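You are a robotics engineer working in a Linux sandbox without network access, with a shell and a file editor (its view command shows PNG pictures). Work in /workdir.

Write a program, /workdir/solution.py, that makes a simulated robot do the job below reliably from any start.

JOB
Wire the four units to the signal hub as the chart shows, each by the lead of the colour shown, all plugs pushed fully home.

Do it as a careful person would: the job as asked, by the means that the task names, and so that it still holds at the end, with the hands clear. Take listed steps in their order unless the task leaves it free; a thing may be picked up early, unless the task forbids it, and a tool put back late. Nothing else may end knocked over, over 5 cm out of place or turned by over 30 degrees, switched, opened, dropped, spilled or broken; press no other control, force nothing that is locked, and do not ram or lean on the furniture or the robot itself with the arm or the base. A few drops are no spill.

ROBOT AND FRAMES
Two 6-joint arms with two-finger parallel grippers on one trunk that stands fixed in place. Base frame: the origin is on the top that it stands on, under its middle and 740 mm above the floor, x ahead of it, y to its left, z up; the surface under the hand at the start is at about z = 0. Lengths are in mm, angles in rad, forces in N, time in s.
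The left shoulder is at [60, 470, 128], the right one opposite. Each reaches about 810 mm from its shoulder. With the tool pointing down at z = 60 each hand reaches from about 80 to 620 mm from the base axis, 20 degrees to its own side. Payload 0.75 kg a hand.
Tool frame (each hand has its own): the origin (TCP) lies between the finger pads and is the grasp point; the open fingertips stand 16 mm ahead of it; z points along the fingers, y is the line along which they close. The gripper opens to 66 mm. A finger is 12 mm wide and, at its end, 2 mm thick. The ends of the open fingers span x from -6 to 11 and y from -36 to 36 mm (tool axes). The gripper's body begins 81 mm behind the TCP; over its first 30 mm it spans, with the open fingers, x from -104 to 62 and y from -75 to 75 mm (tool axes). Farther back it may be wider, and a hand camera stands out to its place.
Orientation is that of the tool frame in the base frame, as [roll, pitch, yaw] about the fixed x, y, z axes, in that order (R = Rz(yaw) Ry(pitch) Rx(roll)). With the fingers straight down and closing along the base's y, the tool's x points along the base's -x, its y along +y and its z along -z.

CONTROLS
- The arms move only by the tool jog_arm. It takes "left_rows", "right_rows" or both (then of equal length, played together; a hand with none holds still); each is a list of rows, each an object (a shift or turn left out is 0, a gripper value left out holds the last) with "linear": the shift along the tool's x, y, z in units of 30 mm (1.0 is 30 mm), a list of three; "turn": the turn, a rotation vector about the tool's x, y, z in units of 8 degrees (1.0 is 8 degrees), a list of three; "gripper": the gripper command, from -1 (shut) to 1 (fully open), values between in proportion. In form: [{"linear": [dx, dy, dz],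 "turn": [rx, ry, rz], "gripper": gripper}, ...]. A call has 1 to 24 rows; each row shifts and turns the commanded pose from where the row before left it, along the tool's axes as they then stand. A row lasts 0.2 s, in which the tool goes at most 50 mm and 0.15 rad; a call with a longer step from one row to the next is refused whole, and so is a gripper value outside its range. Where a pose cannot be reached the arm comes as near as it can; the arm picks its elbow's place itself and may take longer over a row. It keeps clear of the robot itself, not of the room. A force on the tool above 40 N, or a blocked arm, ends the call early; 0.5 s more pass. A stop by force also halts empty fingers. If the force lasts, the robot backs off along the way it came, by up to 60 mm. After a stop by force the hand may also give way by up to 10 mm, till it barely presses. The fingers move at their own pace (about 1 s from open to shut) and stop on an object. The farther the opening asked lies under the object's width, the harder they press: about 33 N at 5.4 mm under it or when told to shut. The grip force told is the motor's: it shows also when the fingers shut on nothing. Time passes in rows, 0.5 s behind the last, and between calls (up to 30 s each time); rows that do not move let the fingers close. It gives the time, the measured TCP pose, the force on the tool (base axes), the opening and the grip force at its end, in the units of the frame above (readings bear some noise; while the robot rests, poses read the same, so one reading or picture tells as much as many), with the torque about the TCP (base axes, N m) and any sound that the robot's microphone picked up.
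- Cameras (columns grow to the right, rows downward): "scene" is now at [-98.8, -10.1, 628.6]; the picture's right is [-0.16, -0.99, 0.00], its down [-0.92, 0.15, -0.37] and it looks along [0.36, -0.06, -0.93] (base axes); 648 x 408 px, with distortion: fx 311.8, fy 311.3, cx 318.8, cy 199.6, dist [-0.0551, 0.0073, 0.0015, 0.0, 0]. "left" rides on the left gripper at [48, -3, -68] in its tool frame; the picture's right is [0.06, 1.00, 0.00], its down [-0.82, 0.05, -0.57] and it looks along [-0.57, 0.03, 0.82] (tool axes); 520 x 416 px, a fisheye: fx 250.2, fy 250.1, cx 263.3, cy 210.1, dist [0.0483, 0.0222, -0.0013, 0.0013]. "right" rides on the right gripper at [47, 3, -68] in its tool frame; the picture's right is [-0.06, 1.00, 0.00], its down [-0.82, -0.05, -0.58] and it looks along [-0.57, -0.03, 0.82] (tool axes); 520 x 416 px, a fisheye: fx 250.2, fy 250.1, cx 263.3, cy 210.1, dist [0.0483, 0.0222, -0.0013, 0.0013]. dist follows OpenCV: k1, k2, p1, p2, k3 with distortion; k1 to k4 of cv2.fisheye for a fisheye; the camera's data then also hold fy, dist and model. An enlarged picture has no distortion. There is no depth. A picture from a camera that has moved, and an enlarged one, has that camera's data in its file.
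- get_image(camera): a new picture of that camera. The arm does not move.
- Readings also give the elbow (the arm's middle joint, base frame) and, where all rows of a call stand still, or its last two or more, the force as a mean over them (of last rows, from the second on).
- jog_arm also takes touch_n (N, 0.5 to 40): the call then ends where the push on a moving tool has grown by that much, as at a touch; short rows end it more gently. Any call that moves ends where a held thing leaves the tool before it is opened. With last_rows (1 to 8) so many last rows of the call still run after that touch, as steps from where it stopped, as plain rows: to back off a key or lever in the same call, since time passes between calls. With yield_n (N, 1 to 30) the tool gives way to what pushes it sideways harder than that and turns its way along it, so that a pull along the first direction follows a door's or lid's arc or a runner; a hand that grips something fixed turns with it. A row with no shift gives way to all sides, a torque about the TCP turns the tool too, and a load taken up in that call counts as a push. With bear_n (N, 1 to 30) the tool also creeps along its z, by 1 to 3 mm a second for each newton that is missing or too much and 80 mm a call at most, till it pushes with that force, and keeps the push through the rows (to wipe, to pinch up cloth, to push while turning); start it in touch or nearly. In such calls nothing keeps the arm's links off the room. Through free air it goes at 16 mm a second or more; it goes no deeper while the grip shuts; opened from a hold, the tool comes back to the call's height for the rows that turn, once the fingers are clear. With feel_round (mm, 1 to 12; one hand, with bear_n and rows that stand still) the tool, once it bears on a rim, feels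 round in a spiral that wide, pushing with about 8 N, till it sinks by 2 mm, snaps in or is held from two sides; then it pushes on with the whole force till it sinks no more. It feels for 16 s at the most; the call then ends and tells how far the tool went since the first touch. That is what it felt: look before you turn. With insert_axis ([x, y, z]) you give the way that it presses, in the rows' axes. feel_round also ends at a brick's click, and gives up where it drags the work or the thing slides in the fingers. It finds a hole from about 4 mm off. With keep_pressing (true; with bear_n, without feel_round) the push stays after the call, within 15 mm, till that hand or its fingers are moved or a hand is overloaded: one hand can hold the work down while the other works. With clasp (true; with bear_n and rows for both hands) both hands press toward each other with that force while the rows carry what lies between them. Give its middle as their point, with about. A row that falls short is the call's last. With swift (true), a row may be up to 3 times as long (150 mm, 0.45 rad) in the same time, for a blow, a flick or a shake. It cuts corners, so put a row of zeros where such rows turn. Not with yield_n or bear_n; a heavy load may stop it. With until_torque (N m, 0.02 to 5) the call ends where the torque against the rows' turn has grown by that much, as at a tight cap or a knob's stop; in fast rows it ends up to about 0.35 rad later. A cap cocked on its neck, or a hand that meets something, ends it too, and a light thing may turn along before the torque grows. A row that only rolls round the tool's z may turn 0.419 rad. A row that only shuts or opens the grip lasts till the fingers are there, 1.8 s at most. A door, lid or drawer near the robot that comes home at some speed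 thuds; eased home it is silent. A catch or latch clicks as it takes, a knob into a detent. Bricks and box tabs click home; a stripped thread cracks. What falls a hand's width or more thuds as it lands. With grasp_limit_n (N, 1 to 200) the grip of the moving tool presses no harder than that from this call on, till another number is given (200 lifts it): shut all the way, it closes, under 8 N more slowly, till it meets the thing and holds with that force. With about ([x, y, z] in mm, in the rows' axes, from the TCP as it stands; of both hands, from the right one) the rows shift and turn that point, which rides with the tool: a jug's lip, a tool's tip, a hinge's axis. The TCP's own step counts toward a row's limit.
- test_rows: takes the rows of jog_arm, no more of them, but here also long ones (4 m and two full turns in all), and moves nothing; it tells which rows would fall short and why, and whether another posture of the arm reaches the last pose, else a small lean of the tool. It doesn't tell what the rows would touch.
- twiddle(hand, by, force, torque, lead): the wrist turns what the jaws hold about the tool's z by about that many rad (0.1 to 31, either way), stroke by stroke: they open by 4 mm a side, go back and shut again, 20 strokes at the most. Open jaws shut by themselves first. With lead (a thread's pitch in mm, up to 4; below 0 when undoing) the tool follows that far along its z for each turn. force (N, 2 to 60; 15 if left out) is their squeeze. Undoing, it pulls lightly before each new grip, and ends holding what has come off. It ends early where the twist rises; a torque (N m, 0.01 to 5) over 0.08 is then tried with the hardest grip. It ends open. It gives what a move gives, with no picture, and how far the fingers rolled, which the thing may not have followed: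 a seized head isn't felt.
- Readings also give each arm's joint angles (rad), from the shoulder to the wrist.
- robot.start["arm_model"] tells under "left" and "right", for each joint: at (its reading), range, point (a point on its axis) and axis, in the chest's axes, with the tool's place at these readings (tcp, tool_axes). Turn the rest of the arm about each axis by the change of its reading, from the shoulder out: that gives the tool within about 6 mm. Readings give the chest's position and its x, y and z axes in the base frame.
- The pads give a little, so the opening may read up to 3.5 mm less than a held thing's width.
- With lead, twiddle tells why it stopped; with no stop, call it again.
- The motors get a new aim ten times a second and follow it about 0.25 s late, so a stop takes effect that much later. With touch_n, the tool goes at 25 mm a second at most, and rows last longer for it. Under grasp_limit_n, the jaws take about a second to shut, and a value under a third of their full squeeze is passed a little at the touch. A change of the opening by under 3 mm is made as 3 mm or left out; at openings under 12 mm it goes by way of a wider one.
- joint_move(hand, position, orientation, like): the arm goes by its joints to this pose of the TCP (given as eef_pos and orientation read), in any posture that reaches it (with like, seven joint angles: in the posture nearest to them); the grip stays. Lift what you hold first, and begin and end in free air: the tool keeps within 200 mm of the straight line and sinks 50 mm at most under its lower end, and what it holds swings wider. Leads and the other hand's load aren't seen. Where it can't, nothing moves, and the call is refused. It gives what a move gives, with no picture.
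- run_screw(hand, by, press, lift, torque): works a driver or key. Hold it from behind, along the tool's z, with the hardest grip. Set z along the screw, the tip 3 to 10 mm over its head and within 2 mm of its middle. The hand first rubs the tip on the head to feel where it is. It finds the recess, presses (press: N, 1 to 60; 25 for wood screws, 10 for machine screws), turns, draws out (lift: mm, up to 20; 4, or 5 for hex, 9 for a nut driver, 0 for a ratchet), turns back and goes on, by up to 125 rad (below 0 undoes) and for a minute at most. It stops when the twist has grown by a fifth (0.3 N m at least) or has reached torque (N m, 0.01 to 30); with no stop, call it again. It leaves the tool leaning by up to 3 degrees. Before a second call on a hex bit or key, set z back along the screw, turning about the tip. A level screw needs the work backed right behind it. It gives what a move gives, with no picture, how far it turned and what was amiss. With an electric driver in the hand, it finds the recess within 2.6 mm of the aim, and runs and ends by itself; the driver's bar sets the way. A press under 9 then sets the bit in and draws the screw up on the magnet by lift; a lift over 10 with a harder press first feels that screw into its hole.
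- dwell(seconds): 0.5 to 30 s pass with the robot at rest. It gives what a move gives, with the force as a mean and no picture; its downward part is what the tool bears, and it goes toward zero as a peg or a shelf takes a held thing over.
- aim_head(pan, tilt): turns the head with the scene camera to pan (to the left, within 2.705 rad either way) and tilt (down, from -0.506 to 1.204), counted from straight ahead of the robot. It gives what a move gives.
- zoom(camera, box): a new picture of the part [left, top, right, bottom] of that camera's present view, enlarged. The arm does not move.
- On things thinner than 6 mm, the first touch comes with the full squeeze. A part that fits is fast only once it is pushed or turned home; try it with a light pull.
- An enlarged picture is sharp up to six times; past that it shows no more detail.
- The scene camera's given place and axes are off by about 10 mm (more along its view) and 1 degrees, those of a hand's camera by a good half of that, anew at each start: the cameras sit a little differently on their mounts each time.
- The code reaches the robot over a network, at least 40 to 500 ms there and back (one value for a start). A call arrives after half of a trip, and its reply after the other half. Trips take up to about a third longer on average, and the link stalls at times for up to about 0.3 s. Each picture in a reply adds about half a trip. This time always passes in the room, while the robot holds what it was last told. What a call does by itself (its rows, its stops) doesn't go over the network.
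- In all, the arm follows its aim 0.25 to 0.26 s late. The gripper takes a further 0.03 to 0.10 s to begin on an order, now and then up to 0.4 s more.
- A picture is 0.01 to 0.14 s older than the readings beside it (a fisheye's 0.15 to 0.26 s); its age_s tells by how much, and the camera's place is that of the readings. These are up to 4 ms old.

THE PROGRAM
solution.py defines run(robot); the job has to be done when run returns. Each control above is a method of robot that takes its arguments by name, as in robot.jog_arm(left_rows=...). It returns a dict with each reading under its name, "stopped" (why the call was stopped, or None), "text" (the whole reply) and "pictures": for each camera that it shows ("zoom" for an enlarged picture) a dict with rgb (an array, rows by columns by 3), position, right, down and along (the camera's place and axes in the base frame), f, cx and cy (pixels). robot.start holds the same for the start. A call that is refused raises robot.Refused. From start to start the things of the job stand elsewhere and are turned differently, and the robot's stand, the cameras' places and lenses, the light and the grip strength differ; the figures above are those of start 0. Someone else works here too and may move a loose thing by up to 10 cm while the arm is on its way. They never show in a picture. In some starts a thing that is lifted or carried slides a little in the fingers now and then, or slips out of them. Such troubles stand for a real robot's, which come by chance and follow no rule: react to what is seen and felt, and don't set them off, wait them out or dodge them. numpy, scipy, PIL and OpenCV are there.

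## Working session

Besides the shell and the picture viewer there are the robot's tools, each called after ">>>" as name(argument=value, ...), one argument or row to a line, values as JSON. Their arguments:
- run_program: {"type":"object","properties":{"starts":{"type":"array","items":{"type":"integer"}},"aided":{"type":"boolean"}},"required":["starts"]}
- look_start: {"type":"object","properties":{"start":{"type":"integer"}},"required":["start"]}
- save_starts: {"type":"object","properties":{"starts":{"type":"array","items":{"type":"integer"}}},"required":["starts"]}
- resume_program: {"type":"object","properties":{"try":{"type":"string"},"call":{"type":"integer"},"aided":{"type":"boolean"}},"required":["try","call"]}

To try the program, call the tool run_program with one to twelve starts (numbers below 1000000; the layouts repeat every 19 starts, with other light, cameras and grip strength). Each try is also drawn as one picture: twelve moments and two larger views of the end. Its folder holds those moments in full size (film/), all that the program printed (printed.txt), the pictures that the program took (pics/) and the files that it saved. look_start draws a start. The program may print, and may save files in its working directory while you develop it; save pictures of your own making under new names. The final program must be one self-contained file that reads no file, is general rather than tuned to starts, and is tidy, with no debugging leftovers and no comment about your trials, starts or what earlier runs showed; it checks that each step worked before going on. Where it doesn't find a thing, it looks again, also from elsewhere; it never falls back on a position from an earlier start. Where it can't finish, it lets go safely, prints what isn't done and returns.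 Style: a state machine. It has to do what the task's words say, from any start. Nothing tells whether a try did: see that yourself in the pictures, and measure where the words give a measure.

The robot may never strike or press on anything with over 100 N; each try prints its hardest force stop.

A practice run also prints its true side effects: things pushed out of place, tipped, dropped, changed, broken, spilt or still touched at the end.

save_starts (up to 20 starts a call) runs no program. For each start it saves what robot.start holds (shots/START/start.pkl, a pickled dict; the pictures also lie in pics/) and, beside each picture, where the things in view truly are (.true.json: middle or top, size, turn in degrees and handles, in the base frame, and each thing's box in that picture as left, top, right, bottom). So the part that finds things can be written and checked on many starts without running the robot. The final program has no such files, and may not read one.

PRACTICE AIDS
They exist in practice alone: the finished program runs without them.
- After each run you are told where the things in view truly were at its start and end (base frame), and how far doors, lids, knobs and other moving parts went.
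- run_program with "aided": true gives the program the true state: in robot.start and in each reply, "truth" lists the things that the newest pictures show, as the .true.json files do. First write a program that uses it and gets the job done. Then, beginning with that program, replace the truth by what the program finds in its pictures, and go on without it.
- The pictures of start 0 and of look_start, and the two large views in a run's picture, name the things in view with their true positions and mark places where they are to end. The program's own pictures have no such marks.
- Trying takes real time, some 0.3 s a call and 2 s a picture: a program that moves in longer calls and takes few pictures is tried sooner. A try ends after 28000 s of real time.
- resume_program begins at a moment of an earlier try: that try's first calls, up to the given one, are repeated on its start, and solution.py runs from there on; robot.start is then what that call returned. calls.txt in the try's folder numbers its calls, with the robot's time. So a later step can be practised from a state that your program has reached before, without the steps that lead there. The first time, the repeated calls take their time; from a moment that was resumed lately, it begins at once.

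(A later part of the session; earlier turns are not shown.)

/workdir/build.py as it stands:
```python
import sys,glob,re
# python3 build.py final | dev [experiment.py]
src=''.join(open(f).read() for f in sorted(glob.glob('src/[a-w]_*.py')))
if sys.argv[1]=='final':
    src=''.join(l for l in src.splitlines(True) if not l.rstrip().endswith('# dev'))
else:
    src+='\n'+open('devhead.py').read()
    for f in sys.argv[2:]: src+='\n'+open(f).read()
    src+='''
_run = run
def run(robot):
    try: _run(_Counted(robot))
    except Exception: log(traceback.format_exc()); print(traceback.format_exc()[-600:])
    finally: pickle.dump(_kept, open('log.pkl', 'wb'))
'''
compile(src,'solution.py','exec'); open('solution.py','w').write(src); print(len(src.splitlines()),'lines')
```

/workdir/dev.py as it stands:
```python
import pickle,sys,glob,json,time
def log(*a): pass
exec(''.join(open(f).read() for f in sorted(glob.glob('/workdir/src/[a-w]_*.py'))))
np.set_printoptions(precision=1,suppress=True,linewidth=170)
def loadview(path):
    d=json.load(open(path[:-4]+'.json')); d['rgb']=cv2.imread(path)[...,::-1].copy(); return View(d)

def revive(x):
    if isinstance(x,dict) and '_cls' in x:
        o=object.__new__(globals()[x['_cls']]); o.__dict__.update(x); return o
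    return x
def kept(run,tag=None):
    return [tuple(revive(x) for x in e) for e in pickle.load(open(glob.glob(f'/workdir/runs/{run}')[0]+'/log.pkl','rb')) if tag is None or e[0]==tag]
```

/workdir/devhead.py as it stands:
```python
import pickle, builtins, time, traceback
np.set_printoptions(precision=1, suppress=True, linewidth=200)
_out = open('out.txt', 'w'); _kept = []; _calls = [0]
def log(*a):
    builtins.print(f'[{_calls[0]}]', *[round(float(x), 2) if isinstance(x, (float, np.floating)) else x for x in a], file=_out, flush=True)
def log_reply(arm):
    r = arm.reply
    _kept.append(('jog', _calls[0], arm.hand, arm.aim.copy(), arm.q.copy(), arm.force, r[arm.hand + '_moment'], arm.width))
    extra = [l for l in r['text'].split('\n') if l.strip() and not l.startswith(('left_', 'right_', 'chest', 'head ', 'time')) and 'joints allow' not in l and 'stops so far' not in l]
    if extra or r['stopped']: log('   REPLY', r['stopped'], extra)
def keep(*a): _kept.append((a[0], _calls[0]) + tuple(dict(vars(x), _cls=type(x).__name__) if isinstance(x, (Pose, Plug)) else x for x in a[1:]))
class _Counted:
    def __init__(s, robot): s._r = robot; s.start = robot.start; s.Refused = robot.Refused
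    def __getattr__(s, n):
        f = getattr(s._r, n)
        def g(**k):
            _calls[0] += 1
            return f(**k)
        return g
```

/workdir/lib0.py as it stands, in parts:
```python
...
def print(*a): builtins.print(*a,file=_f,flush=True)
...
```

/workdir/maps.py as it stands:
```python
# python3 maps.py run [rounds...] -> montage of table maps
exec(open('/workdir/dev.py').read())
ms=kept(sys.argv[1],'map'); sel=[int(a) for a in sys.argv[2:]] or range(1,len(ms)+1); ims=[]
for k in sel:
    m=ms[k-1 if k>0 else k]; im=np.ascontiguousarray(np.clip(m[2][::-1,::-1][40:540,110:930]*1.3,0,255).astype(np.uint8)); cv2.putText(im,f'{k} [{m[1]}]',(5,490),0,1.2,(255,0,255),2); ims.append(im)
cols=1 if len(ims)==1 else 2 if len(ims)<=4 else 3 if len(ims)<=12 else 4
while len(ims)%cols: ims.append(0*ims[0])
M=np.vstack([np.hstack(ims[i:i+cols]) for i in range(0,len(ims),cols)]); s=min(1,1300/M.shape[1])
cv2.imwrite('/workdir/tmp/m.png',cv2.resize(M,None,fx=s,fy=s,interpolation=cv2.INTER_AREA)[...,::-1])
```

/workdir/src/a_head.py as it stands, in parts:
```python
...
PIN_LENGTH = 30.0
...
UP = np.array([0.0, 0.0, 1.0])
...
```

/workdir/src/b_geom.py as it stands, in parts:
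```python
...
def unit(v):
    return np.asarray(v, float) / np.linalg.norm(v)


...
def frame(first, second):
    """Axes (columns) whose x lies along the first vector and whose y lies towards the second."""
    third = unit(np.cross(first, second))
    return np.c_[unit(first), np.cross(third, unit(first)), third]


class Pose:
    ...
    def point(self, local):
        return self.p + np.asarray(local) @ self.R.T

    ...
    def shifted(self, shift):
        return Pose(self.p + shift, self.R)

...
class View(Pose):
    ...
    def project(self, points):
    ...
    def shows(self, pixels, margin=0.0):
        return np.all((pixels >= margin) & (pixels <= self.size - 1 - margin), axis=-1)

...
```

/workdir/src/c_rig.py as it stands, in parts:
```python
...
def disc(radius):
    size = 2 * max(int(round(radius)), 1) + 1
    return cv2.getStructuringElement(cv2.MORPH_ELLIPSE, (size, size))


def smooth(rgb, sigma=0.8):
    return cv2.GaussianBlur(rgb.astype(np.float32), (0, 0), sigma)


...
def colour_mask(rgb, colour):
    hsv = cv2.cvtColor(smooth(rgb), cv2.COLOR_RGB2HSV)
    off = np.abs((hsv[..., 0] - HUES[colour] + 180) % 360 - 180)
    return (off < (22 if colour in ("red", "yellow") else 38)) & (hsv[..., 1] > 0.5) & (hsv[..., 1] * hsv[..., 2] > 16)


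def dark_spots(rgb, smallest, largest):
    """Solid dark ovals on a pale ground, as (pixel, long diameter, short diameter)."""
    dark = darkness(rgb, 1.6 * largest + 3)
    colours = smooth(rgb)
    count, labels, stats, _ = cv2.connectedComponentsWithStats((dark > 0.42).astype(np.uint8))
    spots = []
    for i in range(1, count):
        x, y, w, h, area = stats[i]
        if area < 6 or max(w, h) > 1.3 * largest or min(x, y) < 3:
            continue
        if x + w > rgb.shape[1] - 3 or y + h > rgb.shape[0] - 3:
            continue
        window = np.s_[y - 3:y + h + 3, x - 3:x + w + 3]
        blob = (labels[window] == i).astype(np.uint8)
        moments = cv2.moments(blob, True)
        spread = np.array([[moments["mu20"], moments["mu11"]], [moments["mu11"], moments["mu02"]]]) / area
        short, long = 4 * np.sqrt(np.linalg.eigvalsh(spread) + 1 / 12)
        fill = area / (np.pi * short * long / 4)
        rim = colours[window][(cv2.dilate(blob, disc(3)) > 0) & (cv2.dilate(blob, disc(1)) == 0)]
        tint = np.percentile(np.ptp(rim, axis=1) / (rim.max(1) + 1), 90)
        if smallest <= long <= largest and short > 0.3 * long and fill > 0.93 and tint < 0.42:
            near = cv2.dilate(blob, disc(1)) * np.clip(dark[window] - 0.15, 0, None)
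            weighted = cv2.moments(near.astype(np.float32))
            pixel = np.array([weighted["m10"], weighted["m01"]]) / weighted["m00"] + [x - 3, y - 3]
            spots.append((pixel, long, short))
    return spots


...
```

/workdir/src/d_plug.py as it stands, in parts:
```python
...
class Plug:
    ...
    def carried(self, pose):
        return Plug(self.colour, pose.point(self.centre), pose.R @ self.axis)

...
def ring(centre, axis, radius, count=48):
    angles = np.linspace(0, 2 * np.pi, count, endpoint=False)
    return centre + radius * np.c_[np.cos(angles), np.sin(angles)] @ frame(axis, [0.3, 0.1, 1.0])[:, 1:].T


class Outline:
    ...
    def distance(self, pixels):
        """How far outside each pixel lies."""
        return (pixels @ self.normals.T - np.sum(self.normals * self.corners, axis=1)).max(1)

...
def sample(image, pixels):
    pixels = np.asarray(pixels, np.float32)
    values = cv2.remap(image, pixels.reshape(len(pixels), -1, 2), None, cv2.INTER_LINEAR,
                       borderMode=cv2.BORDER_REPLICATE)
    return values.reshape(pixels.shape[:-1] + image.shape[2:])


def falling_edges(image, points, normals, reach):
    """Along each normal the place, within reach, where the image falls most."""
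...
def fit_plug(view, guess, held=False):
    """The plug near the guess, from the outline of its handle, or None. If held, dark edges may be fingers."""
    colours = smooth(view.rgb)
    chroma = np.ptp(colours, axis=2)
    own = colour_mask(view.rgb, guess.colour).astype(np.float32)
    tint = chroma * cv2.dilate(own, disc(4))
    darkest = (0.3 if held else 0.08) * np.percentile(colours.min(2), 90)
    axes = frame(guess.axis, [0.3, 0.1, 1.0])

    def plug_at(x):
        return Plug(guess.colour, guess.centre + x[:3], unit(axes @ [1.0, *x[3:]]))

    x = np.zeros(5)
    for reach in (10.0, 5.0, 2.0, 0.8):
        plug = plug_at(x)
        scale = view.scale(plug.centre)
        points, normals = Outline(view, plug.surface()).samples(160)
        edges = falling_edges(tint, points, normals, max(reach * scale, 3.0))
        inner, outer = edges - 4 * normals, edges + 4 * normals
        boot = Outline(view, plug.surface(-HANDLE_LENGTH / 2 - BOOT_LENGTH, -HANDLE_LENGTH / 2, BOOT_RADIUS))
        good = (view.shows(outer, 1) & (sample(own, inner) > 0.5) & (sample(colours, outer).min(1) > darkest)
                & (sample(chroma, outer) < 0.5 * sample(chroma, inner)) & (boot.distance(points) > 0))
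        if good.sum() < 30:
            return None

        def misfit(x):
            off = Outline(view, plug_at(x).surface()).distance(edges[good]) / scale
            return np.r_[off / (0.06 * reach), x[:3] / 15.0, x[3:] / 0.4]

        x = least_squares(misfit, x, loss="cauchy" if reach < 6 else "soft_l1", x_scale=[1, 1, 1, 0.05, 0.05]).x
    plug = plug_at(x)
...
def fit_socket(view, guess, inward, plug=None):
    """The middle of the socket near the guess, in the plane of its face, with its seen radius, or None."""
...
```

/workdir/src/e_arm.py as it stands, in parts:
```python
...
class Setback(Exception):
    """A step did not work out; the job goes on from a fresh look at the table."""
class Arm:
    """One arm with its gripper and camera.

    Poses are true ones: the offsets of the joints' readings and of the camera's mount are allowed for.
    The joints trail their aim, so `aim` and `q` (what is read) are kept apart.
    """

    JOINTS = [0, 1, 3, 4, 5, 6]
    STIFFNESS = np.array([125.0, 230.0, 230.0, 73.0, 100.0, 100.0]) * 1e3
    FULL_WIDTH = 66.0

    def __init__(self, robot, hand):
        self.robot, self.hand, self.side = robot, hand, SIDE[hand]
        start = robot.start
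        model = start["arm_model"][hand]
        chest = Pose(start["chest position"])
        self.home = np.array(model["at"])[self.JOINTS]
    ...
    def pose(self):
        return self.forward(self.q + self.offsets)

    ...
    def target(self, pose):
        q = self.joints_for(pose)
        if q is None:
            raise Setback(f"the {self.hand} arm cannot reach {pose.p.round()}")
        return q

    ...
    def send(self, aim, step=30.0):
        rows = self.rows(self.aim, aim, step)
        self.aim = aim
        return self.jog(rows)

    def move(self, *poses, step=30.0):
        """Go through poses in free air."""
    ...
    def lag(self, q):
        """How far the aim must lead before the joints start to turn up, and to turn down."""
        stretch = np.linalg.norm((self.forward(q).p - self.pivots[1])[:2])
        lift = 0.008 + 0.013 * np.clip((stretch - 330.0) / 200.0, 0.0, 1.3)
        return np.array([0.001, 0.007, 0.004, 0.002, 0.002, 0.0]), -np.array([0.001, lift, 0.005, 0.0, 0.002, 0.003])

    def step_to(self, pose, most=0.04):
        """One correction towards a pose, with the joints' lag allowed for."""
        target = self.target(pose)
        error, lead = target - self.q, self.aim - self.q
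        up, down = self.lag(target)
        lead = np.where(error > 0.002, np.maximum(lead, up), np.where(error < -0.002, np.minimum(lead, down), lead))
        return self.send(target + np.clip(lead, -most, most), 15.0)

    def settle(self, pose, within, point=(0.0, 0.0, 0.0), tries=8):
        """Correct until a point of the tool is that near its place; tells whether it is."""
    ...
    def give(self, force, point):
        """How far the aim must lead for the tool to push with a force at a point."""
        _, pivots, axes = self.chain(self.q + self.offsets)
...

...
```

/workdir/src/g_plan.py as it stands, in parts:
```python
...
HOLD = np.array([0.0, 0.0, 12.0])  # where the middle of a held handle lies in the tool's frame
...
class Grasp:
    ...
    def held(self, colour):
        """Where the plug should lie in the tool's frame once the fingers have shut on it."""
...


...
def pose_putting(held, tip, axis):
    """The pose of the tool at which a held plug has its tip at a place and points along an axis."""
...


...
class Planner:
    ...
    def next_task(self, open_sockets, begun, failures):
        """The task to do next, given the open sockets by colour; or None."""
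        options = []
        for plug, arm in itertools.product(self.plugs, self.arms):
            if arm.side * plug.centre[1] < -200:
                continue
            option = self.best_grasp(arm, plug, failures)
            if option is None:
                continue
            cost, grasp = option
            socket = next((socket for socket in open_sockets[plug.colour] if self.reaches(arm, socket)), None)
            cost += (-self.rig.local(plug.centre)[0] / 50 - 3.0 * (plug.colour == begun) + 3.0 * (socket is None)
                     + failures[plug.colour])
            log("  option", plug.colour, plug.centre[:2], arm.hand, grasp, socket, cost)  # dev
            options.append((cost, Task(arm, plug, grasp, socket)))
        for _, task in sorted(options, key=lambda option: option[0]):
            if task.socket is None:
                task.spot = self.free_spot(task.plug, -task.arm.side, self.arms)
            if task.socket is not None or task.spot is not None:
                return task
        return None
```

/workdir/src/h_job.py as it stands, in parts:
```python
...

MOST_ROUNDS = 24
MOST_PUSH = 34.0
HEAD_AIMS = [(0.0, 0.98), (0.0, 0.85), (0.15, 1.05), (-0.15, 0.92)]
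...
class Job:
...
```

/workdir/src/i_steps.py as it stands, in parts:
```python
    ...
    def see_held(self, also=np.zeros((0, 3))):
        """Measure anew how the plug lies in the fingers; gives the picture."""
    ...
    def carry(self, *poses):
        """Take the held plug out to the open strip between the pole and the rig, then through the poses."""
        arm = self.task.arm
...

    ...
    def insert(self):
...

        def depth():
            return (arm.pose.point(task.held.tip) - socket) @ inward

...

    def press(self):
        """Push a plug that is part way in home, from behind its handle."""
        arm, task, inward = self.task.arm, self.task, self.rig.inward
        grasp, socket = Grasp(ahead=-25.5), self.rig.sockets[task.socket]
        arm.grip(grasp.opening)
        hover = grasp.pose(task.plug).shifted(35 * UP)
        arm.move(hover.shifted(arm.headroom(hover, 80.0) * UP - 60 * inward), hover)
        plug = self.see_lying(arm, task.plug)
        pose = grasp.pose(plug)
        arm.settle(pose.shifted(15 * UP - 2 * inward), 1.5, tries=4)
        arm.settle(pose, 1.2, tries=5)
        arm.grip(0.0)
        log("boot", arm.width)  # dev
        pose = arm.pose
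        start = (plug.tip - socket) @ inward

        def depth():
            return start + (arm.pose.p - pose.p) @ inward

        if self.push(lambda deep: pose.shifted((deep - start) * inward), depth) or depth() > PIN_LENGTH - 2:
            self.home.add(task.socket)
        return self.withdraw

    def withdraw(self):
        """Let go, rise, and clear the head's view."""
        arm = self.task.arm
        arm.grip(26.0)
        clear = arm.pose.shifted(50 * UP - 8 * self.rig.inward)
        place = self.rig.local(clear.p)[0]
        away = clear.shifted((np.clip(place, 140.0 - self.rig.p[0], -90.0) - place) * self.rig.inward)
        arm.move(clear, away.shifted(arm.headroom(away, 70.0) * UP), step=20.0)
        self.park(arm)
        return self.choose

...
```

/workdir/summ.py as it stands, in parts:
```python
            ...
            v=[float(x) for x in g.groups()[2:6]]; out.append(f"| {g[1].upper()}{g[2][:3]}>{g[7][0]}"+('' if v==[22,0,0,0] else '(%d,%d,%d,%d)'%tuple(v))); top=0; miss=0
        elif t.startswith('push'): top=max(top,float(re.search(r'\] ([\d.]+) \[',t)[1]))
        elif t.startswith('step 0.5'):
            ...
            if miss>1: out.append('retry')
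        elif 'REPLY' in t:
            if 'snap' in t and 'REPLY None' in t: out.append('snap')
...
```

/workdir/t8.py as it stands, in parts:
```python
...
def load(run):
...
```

```bash
cd /workdir && ls shots/4 shots/4/pics; python3 -c "
import json
d=json.load(open([f for f in __import__('glob').glob('shots/4/**/*scene*.true.json',recursive=True)][0]))
print(type(d)); 
for t in (d if isinstance(d,list) else d.get('things',[d])): print(json.dumps(t)[:330])
" | head -24
```

```text
shots/4:
pics
start.pkl

shots/4/pics:
000_left.json
000_left.png
000_left.true.json
000_right.json
000_right.png
000_right.true.json
000_scene.json
000_scene.png
000_scene.true.json
<class 'dict'>
{"name": "yellow jack lead", "centre": [217.0, -237.0, 3.0], "corners": [[213.0, -342.0, 2.0], [248.0, -341.0, 2.0], [225.0, -111.0, 7.0], [182.0, -116.0, 7.0]], "top_z": 8.0, "box": [394, 283, 496, 310]}
{"name": "yellow jack plug", "centre": [178.0, -81.0, 8.0], "size": [15.0, 15.0, 74.0], "yaw": 17.0, "tilt": 90, "foot_top_z": [0.0, 15.0], "box": [364, 299, 397, 306]}
{"name": "yellow jack plug", "centre": [221.0, -76.0, 8.0], "size": [15.0, 15.0, 74.0], "yaw": 12.0, "tilt": 90, "foot_top_z": [0.0, 15.0], "box": [363, 281, 394, 288]}
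{"name": "red jack lead", "centre": [201.0, 268.0, 3.0], "corners": [[196.0, 141.0, 7.0], [239.0, 372.0, 2.0], [210.0, 379.0, 2.0], [152.0, 151.0, 7.0]], "top_z": 8.0, "box": [197, 252, 286, 298]}
{"name": "red jack plug", "centre": [145.0, 116.0, 8.0], "size": [15.0, 15.0, 74.0], "yaw": 164.0, "tilt": 90, "foot_top_z": [0.0, 15.0], "box": [277, 297, 307, 311]}
{"name": "red jack plug", "centre": [188.0, 107.0, 8.0], "size": [15.0, 15.0, 74.0], "yaw": -8.0, "tilt": 90, "foot_top_z": [0.0, 15.0], "box": [285, 280, 314, 293]}
{"name": "blue jack lead", "centre": [346.0, -210.0, 3.0], "corners": [[358.0, -318.0, 2.0], [385.0, -312.0, 2.0], [332.0, -82.0, 7.0], [292.0, -100.0, 7.0]], "top_z": 8.0, "box": [383, 236, 473, 260]}
{"name": "blue jack plug", "centre": [278.0, -68.0, 8.0], "size": [15.0, 15.0, 74.0], "yaw": -158.0, "tilt": 90, "foot_top_z": [0.0, 15.0], "box": [361, 257, 389, 267]}
{"name": "blue jack plug", "centre": [318.0, -50.0, 8.0], "size": [15.0, 15.0, 74.0], "yaw": -166.0, "tilt": 90, "foot_top_z": [0.0, 15.0], "box": [355, 243, 383, 252]}
{"name": "green jack lead", "centre": [311.0, 272.0, 3.0], "corners": [[296.0, 146.0, 7.0], [340.0, 149.0, 7.0], [320.0, 383.0, 2.0], [286.0, 378.0, 2.0]], "top_z": 8.0, "box": [208, 225, 295, 247]}
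{"name": "green jack plug", "centre": [297.0, 112.0, 8.0], "size": [15.0, 15.0, 74.0], "yaw": 171.0, "tilt": 90, "foot_top_z": [0.0, 15.0], "box": [293, 243, 321, 249]}
{"name": "green jack plug", "centre": [342.0, 114.0, 8.0], "size": [15.0, 15.0, 74.0], "yaw": 6.0, "tilt": 90, "foot_top_z": [0.0, 15.0], "box": [295, 229, 322, 236]}
{"name": "wiring chart", "centre": [596.0, 15.0, 133.0], "size": [420.0, 193.0, 265.0], "yaw": -89.0, "tilt": 0, "foot_top_z": [0.0, 265.0], "box": [284, 85, 428, 200]}
```

```bash
cd /workdir && sed -i 's/STIFFNESS = np.array(\[125.0, 230.0, 230.0, 73.0, 100.0, 100.0\]) \* 1e3/STIFFNESS = np.array([68.0, 250.0, 250.0, 58.0, 115.0, 60.0]) * 1e3/' src/e_arm.py && cat > x4.py <<'EOF'
def insert(self):
    arm, task, inward = self.task.arm, self.task, self.rig.inward
    socket = self.rig.sockets[task.socket]
    def at(depth, y=0.0, z=0.0):
        return pose_putting(task.held, socket + self.rig.R @ [depth, y, z], inward)
    rel = lambda: (arm.pose.point(task.held.tip) - socket) @ self.rig.R
    self.carry(at(-65.0, 0, 40.0)); self.see_held()
    arm.move(at(-28.0, 0, 25.0), at(-22.0, 0, 6.0), step=15.0)
    for gap in (15.0, 8.0):
        arm.settle(at(-gap), 1.2, task.held.tip, tries=5)
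        view = self.see_held(ring(socket, inward, 9.0))
        found = fit_socket(view, socket, inward, task.held.carried(arm.pose))
        log("socket moved", found and ((found[0] - socket) @ self.rig.R, found[1]))
        if found is not None: socket = found[0]
    for y, z in [(0,0),(1.5,0),(-1.5,0),(0,1.5),(0,-1.5),(3,0),(-3,0),(0,3),(0,-3),(6,0),(2,2),(-2,-2),(2,-2),(-2,2),(0,0)]:
        arm.move(at(-12, y, z), step=8)
        arm.settle(at(-8, y, z), 1.2, task.held.tip, tries=4)
        self.see_held()
        arm.settle(at(-3, y, z), [1.5, 0.8, 0.8], task.held.tip, tries=6)
        lead = arm.aim - arm.q; up, down = arm.lag(arm.q)
        way = arm.target(at(2, y, z)) - arm.target(at(-3, y, z))
        lead = np.where(way > 0.001, [0.003, 0.003, 0.004, 0.005, 0.0, 0.002], np.where(way < -0.001, [-0.004, down[1], -0.007, -0.002, -0.003, -0.005], lead))
        trail = []
        for d in np.arange(-2, 9, 1.0):
            arm.send(arm.target(at(d, y, z)) + lead); trail.append(rel())
            if d - rel()[0] > 4.0 or rel()[0] > 6.5: break
        log('TRIAL', (y, z), ' '.join('(%.1f %.1f %.1f)' % tuple(t) for t in trail[-7:]))
    return None
Job.insert = insert
EOF
python3 build.py dev x4.py
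```

```text
1391 lines
```

>>> run_program(
  starts=[4],
)

```text
start 4: the program ran to its end; ended at 415 s after 428 calls; force stops 0; side effects: tr green lead b is still touched; picture: runs/019_start4/film.png
truly, at the start (base frame, mm): yellow jack lead middle [217.0, -237.0, 3.0]; yellow jack plug middle [178.0, -81.0, 8.0], turned 17.0 degrees; yellow jack plug middle [221.0, -76.0, 8.0], turned 12.0 degrees; red jack lead middle [201.0, 268.0, 3.0]; red jack plug middle [145.0, 116.0, 8.0], turned 164.0 degrees; red jack plug middle [188.0, 107.0, 8.0], turned -8.0 degrees; blue jack lead middle [346.0, -210.0, 3.0]; blue jack plug middle [278.0, -68.0, 8.0], turned -158.0 degrees; blue jack plug middle [318.0, -50.0, 8.0], turned -166.0 degrees; green jack lead middle [311.0, 272.0, 3.0]; green jack plug middle [297.0, 112.0, 8.0], turned 171.0 degrees; green jack plug middle [342.0, 114.0, 8.0], turned 6.0 degrees; wiring chart middle [596.0, 15.0, 133.0], turned -89.0 degrees
truly, at the end (base frame, mm): yellow jack lead middle [217.0, -237.0, 3.0]; yellow jack plug middle [178.0, -81.0, 8.0], turned 17.0 degrees; yellow jack plug middle [221.0, -76.0, 8.0], turned 12.0 degrees; red jack lead middle [199.0, 268.0, 3.0]; red jack plug middle [145.0, 116.0, 8.0], turned 164.0 degrees; red jack plug middle [187.0, 107.0, 8.0], turned 169.0 degrees; blue jack lead middle [346.0, -210.0, 3.0]; blue jack plug middle [278.0, -68.0, 8.0], turned -158.0 degrees; blue jack plug middle [318.0, -50.0, 8.0], turned -166.0 degrees; green jack lead middle [249.0, 89.0, 8.0]; green jack plug middle [333.0, -11.0, 8.0], turned -117.0 degrees; green jack plug middle [370.0, -3.0, 35.0], turned 101.0 degrees; wiring chart middle [596.0, 15.0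, 133.0], turned -89.0 degrees
Not done: yellow (hub end), red (hub end), blue (hub end), green (hub end), yellow (unit end), red (unit end), blue (unit end), green (unit end)
```

```bash
cd /workdir && grep -E "TASK|TRIAL|held|socket moved|SETBACK|Error" runs/019_start4/out.txt | cut -c1-170 | head -50
```

```text
[105] TASK left Plug(colour='green', centre=array([341.5, 123. ,   7.5]), axis=array([ 0., -1.,  0.])) Grasp(tilt=22.0, roll=0.0, skew=15.0, ahead=0.0) 2 None
[119] held [ 0.8  0.3 11.9] [-42.    0.1  28.5] 21.18
[122] held [ 0.7  0.3 12.1] [-42.5  -0.1  28.1] 20.3
[130] held [ 0.7  0.3 12. ] [-42.4   0.1  28. ] 20.25
[130] socket moved (array([0. , 0.8, 0.5]), np.float64(3.86413343012158))
[137] held [ 0.7  0.3 12.1] [-42.5   0.2  28. ] 20.23
[137] socket moved (array([ 0. , -0. ,  0.2]), np.float64(3.8246410920381457))
[142] held [ 0.7  0.3 12. ] [-42.4   0.3  28.1] 20.38
[158] TRIAL (0, 0) (0.8 -0.8 -0.1) (1.4 -0.7 0.2) (2.2 -1.5 0.9) (2.4 -1.6 0.5) (2.4 -1.6 0.5) (2.4 -1.8 0.4) (2.5 -1.8 0.1)
[162] held [ 0.9  0.3 11.7] [-42.2   0.7  27.7] 20.34
[179] TRIAL (1.5, 0) (2.2 0.3 1.3) (2.7 -0.6 0.8) (2.7 -0.6 0.8) (2.7 -0.7 0.7) (3.2 -0.5 0.1) (5.2 -0.2 -0.3) (7.1 -0.1 -0.2)
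[185] held [ 0.8  0.3 11.9] [-43.    0.4  25.8] 17.63
[198] TRIAL (-1.5, 0) (1.0 -3.0 1.4) (1.5 -3.0 0.6) (1.5 -3.0 0.7) (1.5 -3.0 0.6) (1.5 -3.2 0.4) (1.1 -4.1 0.1) (1.2 -4.4 0.1)
[202] held [ 0.8  0.3 11.8] [-42.9   0.6  25.9] 17.98
[215] TRIAL (0, 1.5) (2.0 -0.0 1.1) (2.1 -0.1 1.2) (2.5 -0.9 1.0) (2.5 -0.8 1.0) (2.9 -0.9 0.3) (3.3 -0.9 -0.2) (3.4 -0.9 -0.3)
[222] held [ 1.   0.3 11.5] [-43.6   0.8  23. ] 14.45
[236] TRIAL (0, -1.5) (2.9 0.1 -0.3) (3.1 0.1 -0.3) (3.8 -0.1 -0.6) (4.7 -0.2 -0.8) (4.9 -0.2 -0.8) (6.2 0.0 -0.8) (7.8 -0.1 -0.7)
[240] held [ 0.9  0.3 11.5] [-44.5   0.   19. ] 9.36
[252] TRIAL (3, 0) (1.1 2.5 0.9) (1.3 1.5 1.1) (1.4 1.4 1.2) (1.6 0.9 1.0) (1.9 0.7 1.0) (2.4 0.5 0.6) (2.3 0.4 0.5)
[256] held [ 0.9  0.3 11.6] [-44.6   0.2  18.8] 9.07
[267] TRIAL (-3, 0) (1.3 -3.3 0.8) (1.3 -3.6 0.9) (1.3 -3.7 1.1) (1.1 -4.6 0.6) (1.1 -5.3 0.4) (1.1 -5.5 0.4) (1.2 -5.9 0.3)
[274] held [ 0.8  0.3 11.7] [-44.6   0.4  19.1] 9.24
[289] TRIAL (0, 3) (1.2 0.2 5.1) (1.2 0.0 5.0) (1.1 -0.5 4.3) (1.1 -0.5 4.3) (1.1 -0.6 4.2) (1.3 -1.1 3.9) (1.3 -2.4 3.6)
[296] held [ 1.3  0.2 10.6] [-43.8   0.6  19.6] 11.17
[312] TRIAL (0, -3) (2.2 1.1 -1.8) (2.8 0.3 -1.2) (3.3 0.1 -1.4) (3.7 0.3 -1.6) (5.2 0.0 -1.3) (5.6 0.0 -1.5) (8.5 0.1 -1.8)
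[319] held [ 0.2  0.3 11.5] [-45.4   0.1  17.6] 7.6
[332] TRIAL (6, 0) (-0.3 6.7 1.7) (0.3 6.4 1.3) (0.9 6.9 2.0) (0.9 6.8 1.9) (1.0 6.3 1.8) (1.0 5.3 1.4) (1.0 4.7 1.3)
[337] held [ 0.2  0.3 11.5] [-45.4   0.3  17.4] 7.36
[348] TRIAL (2, 2) (1.2 2.4 3.5) (1.3 2.3 3.5) (1.3 2.1 3.5) (1.3 2.0 3.5) (1.1 1.6 3.1) (1.0 1.1 3.0) (1.0 0.8 2.9)
[354] held [ 0.2  0.3 11.8] [-45.5   0.4  17.2] 6.74
[369] TRIAL (-2, -2) (1.7 0.2 -1.0) (3.0 0.6 -0.5) (3.3 0.3 -0.3) (4.1 0.1 -0.8) (4.2 0.1 -0.8) (4.5 0.1 -0.9) (6.9 0.2 -1.0)
[374] held [ 0.3  0.3 11.3] [-45.7  -0.   12.3] 1.23
[390] TRIAL (2, -2) (0.9 3.6 -1.4) (0.9 3.4 -1.1) (1.2 2.6 -0.6) (1.6 1.7 -0.8) (1.7 1.5 -0.8) (2.4 0.7 -1.1) (2.7 0.4 -1.2)
[396] held [ 0.1  0.3 11.6] [-45.9   0.2  12.3] 0.87
[409] TRIAL (-2, 2) (0.8 -0.5 3.1) (0.8 -0.7 3.0) (0.8 -0.7 3.0) (0.8 -0.9 3.0) (1.0 -1.2 2.9) (1.0 -2.0 2.8) (1.0 -2.3 2.7)
[415] held [ 0.1  0.3 11.5] [-45.9   0.4  12.3] 0.96
[428] TRIAL (0, 0) (1.2 2.0 1.0) (1.3 1.2 0.9) (1.7 0.6 0.4) (1.7 0.6 0.3) (1.8 0.4 0.2) (2.6 -0.4 -0.6) (2.6 -0.4 -0.7)
```

```bash
cd /workdir && python3 show.py 017_start2 held,lying 124 136 156 | head -12; cat > t12.py <<'EOF'
exec(open('dev.py').read())
for e in kept('017_start2'):
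    if e[0] in('held','lying') and e[1] in (124,136,156):
        v,g=e[2],e[3]; c=smooth(v.rgb); hsv=cv2.cvtColor(c,cv2.COLOR_RGB2HSV)
        ax=frame(g.axis,[0.3,0.1,1.0]); 
        for along in (-8,8):
            pts=g.centre+along*g.axis+np.linspace(-12,12,13)[:,None]*unit(np.cross(g.axis,g.centre-v.p))
            print(e[1],along,' '.join('%d,%d,%d'%tuple(x) for x in sample(c,v.project(pts))))
EOF
python3 t12.py
```

```text
    fit green 72 72 2 0.04
124 -8 132,123,105 17,18,4 16,16,3 6,61,3 5,58,2 12,58,7 15,54,4 10,45,1 2,35,1 1,25,2 18,16,5 18,16,5 20,17,6
124 8 10,11,2 11,15,2 9,14,0 17,46,8 18,38,8 19,41,11 17,44,4 19,44,5 20,38,4 31,44,13 6,11,1 6,11,2 7,9,1
136 -8 101,96,80 95,90,75 88,87,69 23,84,16 44,91,35 25,83,16 19,76,9 17,69,7 17,57,3 23,49,6 36,34,15 46,41,23 84,78,63
136 8 119,112,97 115,107,92 104,101,83 26,85,18 44,89,34 26,79,17 20,70,10 20,63,6 20,52,4 23,46,7 47,43,27 51,47,30 66,61,46
156 -8 18,14,3 15,14,1 5,13,2 1,21,0 1,25,0 7,36,1 8,37,1 5,35,2 4,30,2 1,17,1 2,7,1 5,9,0 17,14,3
156 8 11,12,0 9,15,1 46,47,34 26,55,17 27,52,16 24,50,18 19,49,8 18,48,4 23,46,6 32,47,12 114,109,91 8,11,2 5,9,0
```

View /workdir/tmp/m.png

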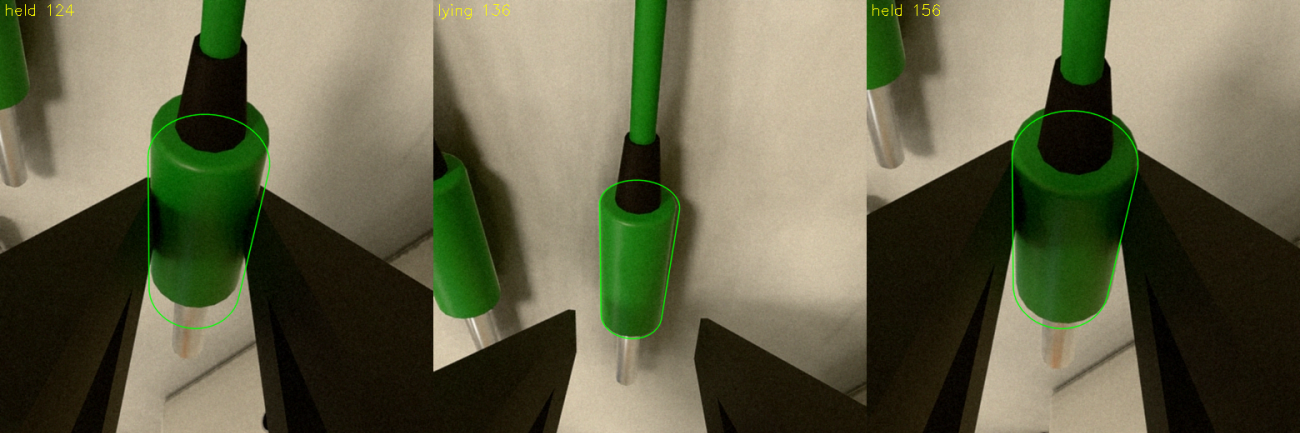

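```bash
cd /workdir && python3 - <<'EOF'
import re
p='src/c_rig.py'; s=open(p).read()
s=s.replace('''def dark_spots(''','''def balanced(rgb):
    """The picture without its colour cast: its pale parts are made grey."""
    colours = smooth(rgb)
    few = colours[::4, ::4].reshape(-1, 3)
    pale = few[(np.ptp(few, axis=1) < 0.4 * few.max(1)) & (few.min(1) > 0.5 * np.percentile(few.min(1), 95))]
    white = np.median(pale, axis=0) if len(pale) else np.ones(3, np.float32)
    return colours * (white.mean() / white)


def tint(colours, colour):
    """How much of one lead's colour each pixel has."""
    red, green, blue = np.moveaxis(colours, -1, 0)
    if colour == "yellow":
        return np.minimum(np.minimum(red, green) - blue, 3 * np.minimum(1.2 * red - green, green - 0.5 * red))
    own, others = {"red": (red, (1.5 * green - 0.5 * blue, blue)), "green": (green, (red, blue)),
                   "blue": (blue, (red, 0.5 * (red + green)))}[colour]
    return own - np.maximum(*others)


def dark_spots(''',1)
open(p,'w').write(s)
p='src/d_plug.py'; s=open(p).read()
s=s.replace('''    colours = smooth(view.rgb)
    chroma = np.ptp(colours, axis=2)
    own = colour_mask(view.rgb, guess.colour).astype(np.float32)
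    tint = chroma * cv2.dilate(own, disc(4))
''','''    colours = balanced(view.rgb)
    own = np.maximum(tint(colours, guess.colour), 0.0)
''')
s=s.replace("edges = falling_edges(tint, points","edges = falling_edges(own, points")
s=s.replace('''        good = (view.shows(outer, 1) & (sample(own, inner) > 0.5) & (sample(colours, outer).min(1) > darkest)
                & (sample(chroma, outer) < 0.5 * sample(chroma, inner)) & (boot.distance(points) > 0))
''','''        inside = sample(own, inner)
        good = (view.shows(outer, 1) & (inside > 6.0 + 0.15 * sample(colours, inner).max(1))
                & (sample(own, outer) < 0.6 * inside) & (sample(colours, outer).min(1) > darkest)
                & (boot.distance(points) > 0))
''')
open(p,'w').write(s)
EOF
cat > t12.py <<'EOF'
# fit statistics over kept pictures
exec(open('dev.py').read())
last=[None]
def log(*a): last[0]=a
from collections import defaultdict
for run in sys.argv[1:]:
  for d in sorted(glob.glob('runs/'+run)):
    S=defaultdict(list); bad=[]
    for e in kept(d[5:]):
        if e[0] in('held','lying'):
            last[0]=None; p=fit_plug(e[2],e[3],e[0]=='held')
            if p is None: bad.append((e[1],e[0][0],last[0] and [int(x) for x in last[0][2:5]]))
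            else: S[e[0],e[3].colour].append(last[0][2:])
    print(d,'bad',bad)
    for k,v in sorted(S.items()): print('   ',k,len(v),'min',np.min(v,0)[:3],'mean',np.mean(v,0)[:3],'sd %.3f'%np.mean(v,0)[3])
EOF
python3 t12.py '017*' | cut -c1-400
```

```text
runs/017_start2 bad [(544, 'l', None), (553, 'l', [30, 16, 0]), (562, 'l', None), (571, 'l', None), (580, 'l', [33, 32, 1]), (590, 'l', [44, 44, 1]), (600, 'l', None), (610, 'l', [34, 33, 1]), (619, 'l', None), (628, 'l', [51, 32, 0]), (637, 'l', [41, 20, 3]), (646, 'l', [51, 26, 6])]
    ('held', 'blue') 10 min [69. 69.  8.] mean [82.2 82.2 15.5] sd 0.025
    ('held', 'green') 2 min [67. 67. 16.] mean [76.  75.5 16. ] sd 0.029
    ('held', 'red') 10 min [78. 78. 15.] mean [83.1 83.1 16.2] sd 0.027
    ('held', 'yellow') 8 min [65. 65. 12.] mean [75.5 75.5 15.8] sd 0.021
    ('lying', 'blue') 7 min [138. 132.  12.] mean [140.  138.9  13.7] sd 0.030
    ('lying', 'green') 6 min [139. 139.  13.] mean [140.7 140.2  14.2] sd 0.031
    ('lying', 'red') 6 min [139. 139.  14.] mean [141.  140.7  14.7] sd 0.028
    ('lying', 'yellow') 4 min [130. 130.  12.] mean [137.8 137.2  13.8] sd 0.024
runs/017_start4 bad [(1027, 'l', [101, 101, 0]), (1036, 'l', [109, 109, 0]), (1050, 'l', [101, 101, 1]), (1059, 'l', [115, 115, 1])]
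    ('held', 'blue') 21 min [62. 62. 15.] mean [80.7 80.7 16.9] sd 0.027
    ('held', 'green') 16 min [68. 66.  8.] mean [81.3 81.  14.4] sd 0.033
    ('held', 'red') 10 min [59. 59. 16.] mean [78.2 78.2 16.7] sd 0.021
    ('held', 'yellow') 7 min [73. 67.  9.] mean [80.6 79.4 15. ] sd 0.028
    ('lying', 'blue') 13 min [140. 140.  13.] mean [141.7 141.2  14.8] sd 0.026
    ('lying', 'green') 9 min [86. 86.  5.] mean [113.7 113.1   9.3] sd 0.031
    ('lying', 'red') 7 min [135. 135.   8.] mean [138.7 138.4  12. ] sd 0.024
    ('lying', 'yellow') 5 min [111. 110.   4.] mean [127.2 126.8  12.8] sd 0.028
```

```bash
cd /workdir && python3 show.py 017_start4 lying 1027 1050 795 >/dev/null; cp tmp/m.png tmp/a.png; python3 maps.py 017_start4 1 3 8 11 13 -2; python3 - <<'EOF'
import cv2,numpy as np
a=cv2.imread('/workdir/tmp/a.png'); b=cv2.imread('/workdir/tmp/m.png'); a=cv2.resize(a,None,fx=0.8,fy=0.8)
o=np.zeros((a.shape[0]+b.shape[0],1300,3),np.uint8); o[:a.shape[0],:a.shape[1]]=a; o[a.shape[0]:,:b.shape[1]]=b; cv2.imwrite('/workdir/tmp/m.png',o)
EOF
```

```text
(no output)
```

View /workdir/tmp/m.png

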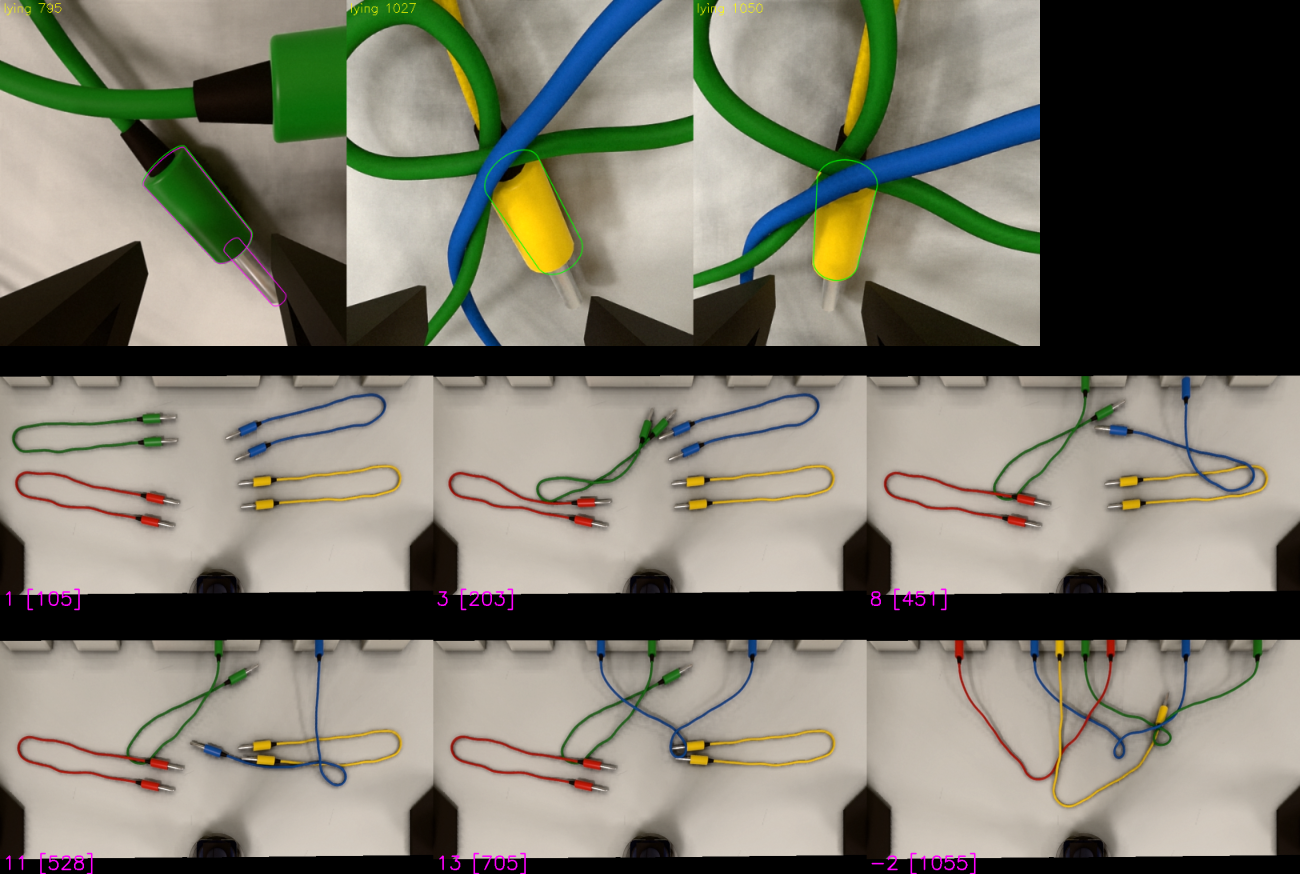

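```bash
cd /workdir && python3 - <<'EOF'
p='src/i_steps.py'; s=open(p).read()
a=s.index("    def insert(self):"); b=s.index("    def press(self):")
s=s[:a]+'''    def insert(self):
        arm, task, inward = self.task.arm, self.task, self.rig.inward
        socket = self.rig.sockets[task.socket]

        def at(depth, height=0.0):
            return pose_putting(task.held, socket + depth * inward + height * UP, inward)

        self.carry(at(-65.0, 40.0))
        self.see_held()
        arm.move(at(-34.0, 25.0), step=15.0)
        for attempt in range(4):
            arm.settle(at(-24.0, 5.0), 3.0, tries=2)
            stroke = Stroke(arm, at, inward)
            for gap in (16.0, 8.0):
                stroke.advance(-gap, 3.0)
                view = self.see_held(ring(socket, inward, 9.0))
                keep("socket", view, socket, inward, task.held.carried(arm.pose))  # dev
                found = fit_socket(view, socket, inward, task.held.carried(arm.pose))
                log("socket moved", found and ((found[0] - socket) @ self.rig.R, found[1]))  # dev
                if found is not None:
                    socket = found[0] - 0.5 * UP
            if stroke.enter():
                self.entered.add(task.socket)
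                before = task.held  # dev
                self.see_held()
                plug = task.held.carried(arm.pose)
                mouth = plug.centre + plug.axis * ((socket - plug.centre) @ inward / (plug.axis @ inward))
                log("BIAS", arm.hand, task.plug.colour, task.socket, (mouth - socket) @ self.rig.R - [0, 0, 0.5], np.degrees(plug.axis @ self.rig.R), stroke.depth, before.tip - task.held.tip)  # dev
                socket = mouth
                if stroke.push_home():
                    self.home.add(task.socket)
                return self.withdraw
            stroke.back_off()
        raise Setback("the pin does not find the socket")

'''+s[b:]
a=s.index("        def depth():\n            return start +"); b=s.index("    def withdraw(self):")
s=s[:a]+'''        if Stroke(arm, lambda depth: pose.shifted((depth - start) * inward), inward).push_home():
            self.home.add(task.socket)
        return self.withdraw

'''+s[b:]
open(p,'w').write(s)
p='src/e_arm.py'; s=open(p).read()
s+='''

class Stroke:
    """A straight move into a socket in small steps. `at` gives the tool's pose for a depth of the pin."""

    def __init__(self, arm, at, inward):
        self.arm, self.at, self.inward = arm, at, inward
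        here = arm.target(at(self.depth))
        self.lead = np.where(arm.target(at(self.depth + 1.0)) > here, *arm.lag(here))
        self.snapped = False

    @property
    def depth(self):
        return (self.arm.pose.point(HOLD) - self.at(0.0).point(HOLD)) @ self.inward

    def step(self, length, force=0.0, gain=0.6):
        """Go on by a length, steering back to the line; tells how far the pin got."""
        arm, before = self.arm, self.depth
        aim = arm.target(self.at(before + length)) + self.lead + arm.give(force * self.inward, arm.pose.point(HOLD))
        moved = arm.send(aim, 6.0)
        self.snapped |= "snap" in arm.reply["text"]
        log("step %.1f F%.1f" % (length, force), "%.1f" % self.depth, ((arm.pose.point(HOLD) - self.at(self.depth).point(HOLD)) @ frame(self.inward, [0, 1, 0]))[1:], ((arm.pose.point(TIP) - self.at(self.depth).point(TIP)) @ frame(self.inward, [0, 1, 0]))[1:], arm.force, self.lead * 1e3)  # dev
        if not moved:
            raise Setback("the push was stopped")
        up, down = arm.lag(arm.q)
        self.lead = np.clip(self.lead + gain * (arm.target(self.at(self.depth)) - arm.q), down - 0.008, up + 0.008)
        return self.depth - before

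    def advance(self, depth, length):
        for _ in range(12):
            if self.depth < depth - 0.7:
                self.step(np.clip(depth - self.depth, 1.5, length))

    def enter(self):
        """Feel the pin into the mouth with a light push; tells whether it went in."""
        self.advance(-1.0, 2.0)
        force = 0.0
        while self.depth < 6.0 and force < 12.0:
            if self.step(1.8, force, 0.4) < 0.6:
                force += np.clip(force, 0.5, 2.0)
        return self.depth > 5.0

    def push_home(self):
        """Push with growing force until the plug snaps home; tells whether it did."""
        force = 2.0
        while not self.snapped and force <= MOST_PUSH and self.depth < PIN_LENGTH + 7:
            if self.step(2.0, force, 0.0) < 1.5:
                force += np.clip(36.0 - np.linalg.norm(self.arm.force), 1.0, 3.0)
        self.arm.send(self.arm.q + self.lead / 2, 12.0)
        return self.snapped

    def back_off(self):
        for _ in range(3):
            self.arm.step_to(self.at(self.depth - 4.0))
'''
s=s.replace('''        return np.array([0.001, 0.007, 0.004, 0.002, 0.002, 0.0]), -np.array([0.001, lift, 0.005, 0.0, 0.002, 0.003])''','''        up = np.array([0.002, 0.004, 0.006, 0.004, 0.001, 0.002])
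        return up, -np.array([0.003, lift, 0.006, 0.001, 0.003, 0.004])''')
open(p,'w').write(s)
p='src/g_plan.py'; s=open(p).read()
s=s.replace("3.0 * (plug.colour == begun)","8.0 * (plug.colour == begun)")
open(p,'w').write(s)
p='src/h_job.py'; s=open(p).read()
s=s.replace("MOST_PUSH = 34.0","MOST_PUSH = 28.0\nTIP = np.array([-42.6, 0.0, 29.2])  # dev").replace("MOST_ROUNDS = 24","MOST_ROUNDS = 16")
open(p,'w').write(s)
p='summ.py'; s=open(p).read()
a=s.index("        elif t.startswith('push')"); b=s.index("        elif 'REPLY' in t")
s=s[:a]+'''        elif t.startswith('step'): top=max(top,float(re.search(r'F([\\d.]+)',t)[1]))
        elif t.startswith('BIAS'): out.append('e%d'%top); top=0
        elif t.startswith('socket moved'):
            miss+=1
            if miss>2 and miss%2: out.append('retry')
'''+s[b:]
open(p,'w').write(s)
EOF
python3 build.py dev
```

```text
1417 lines
```

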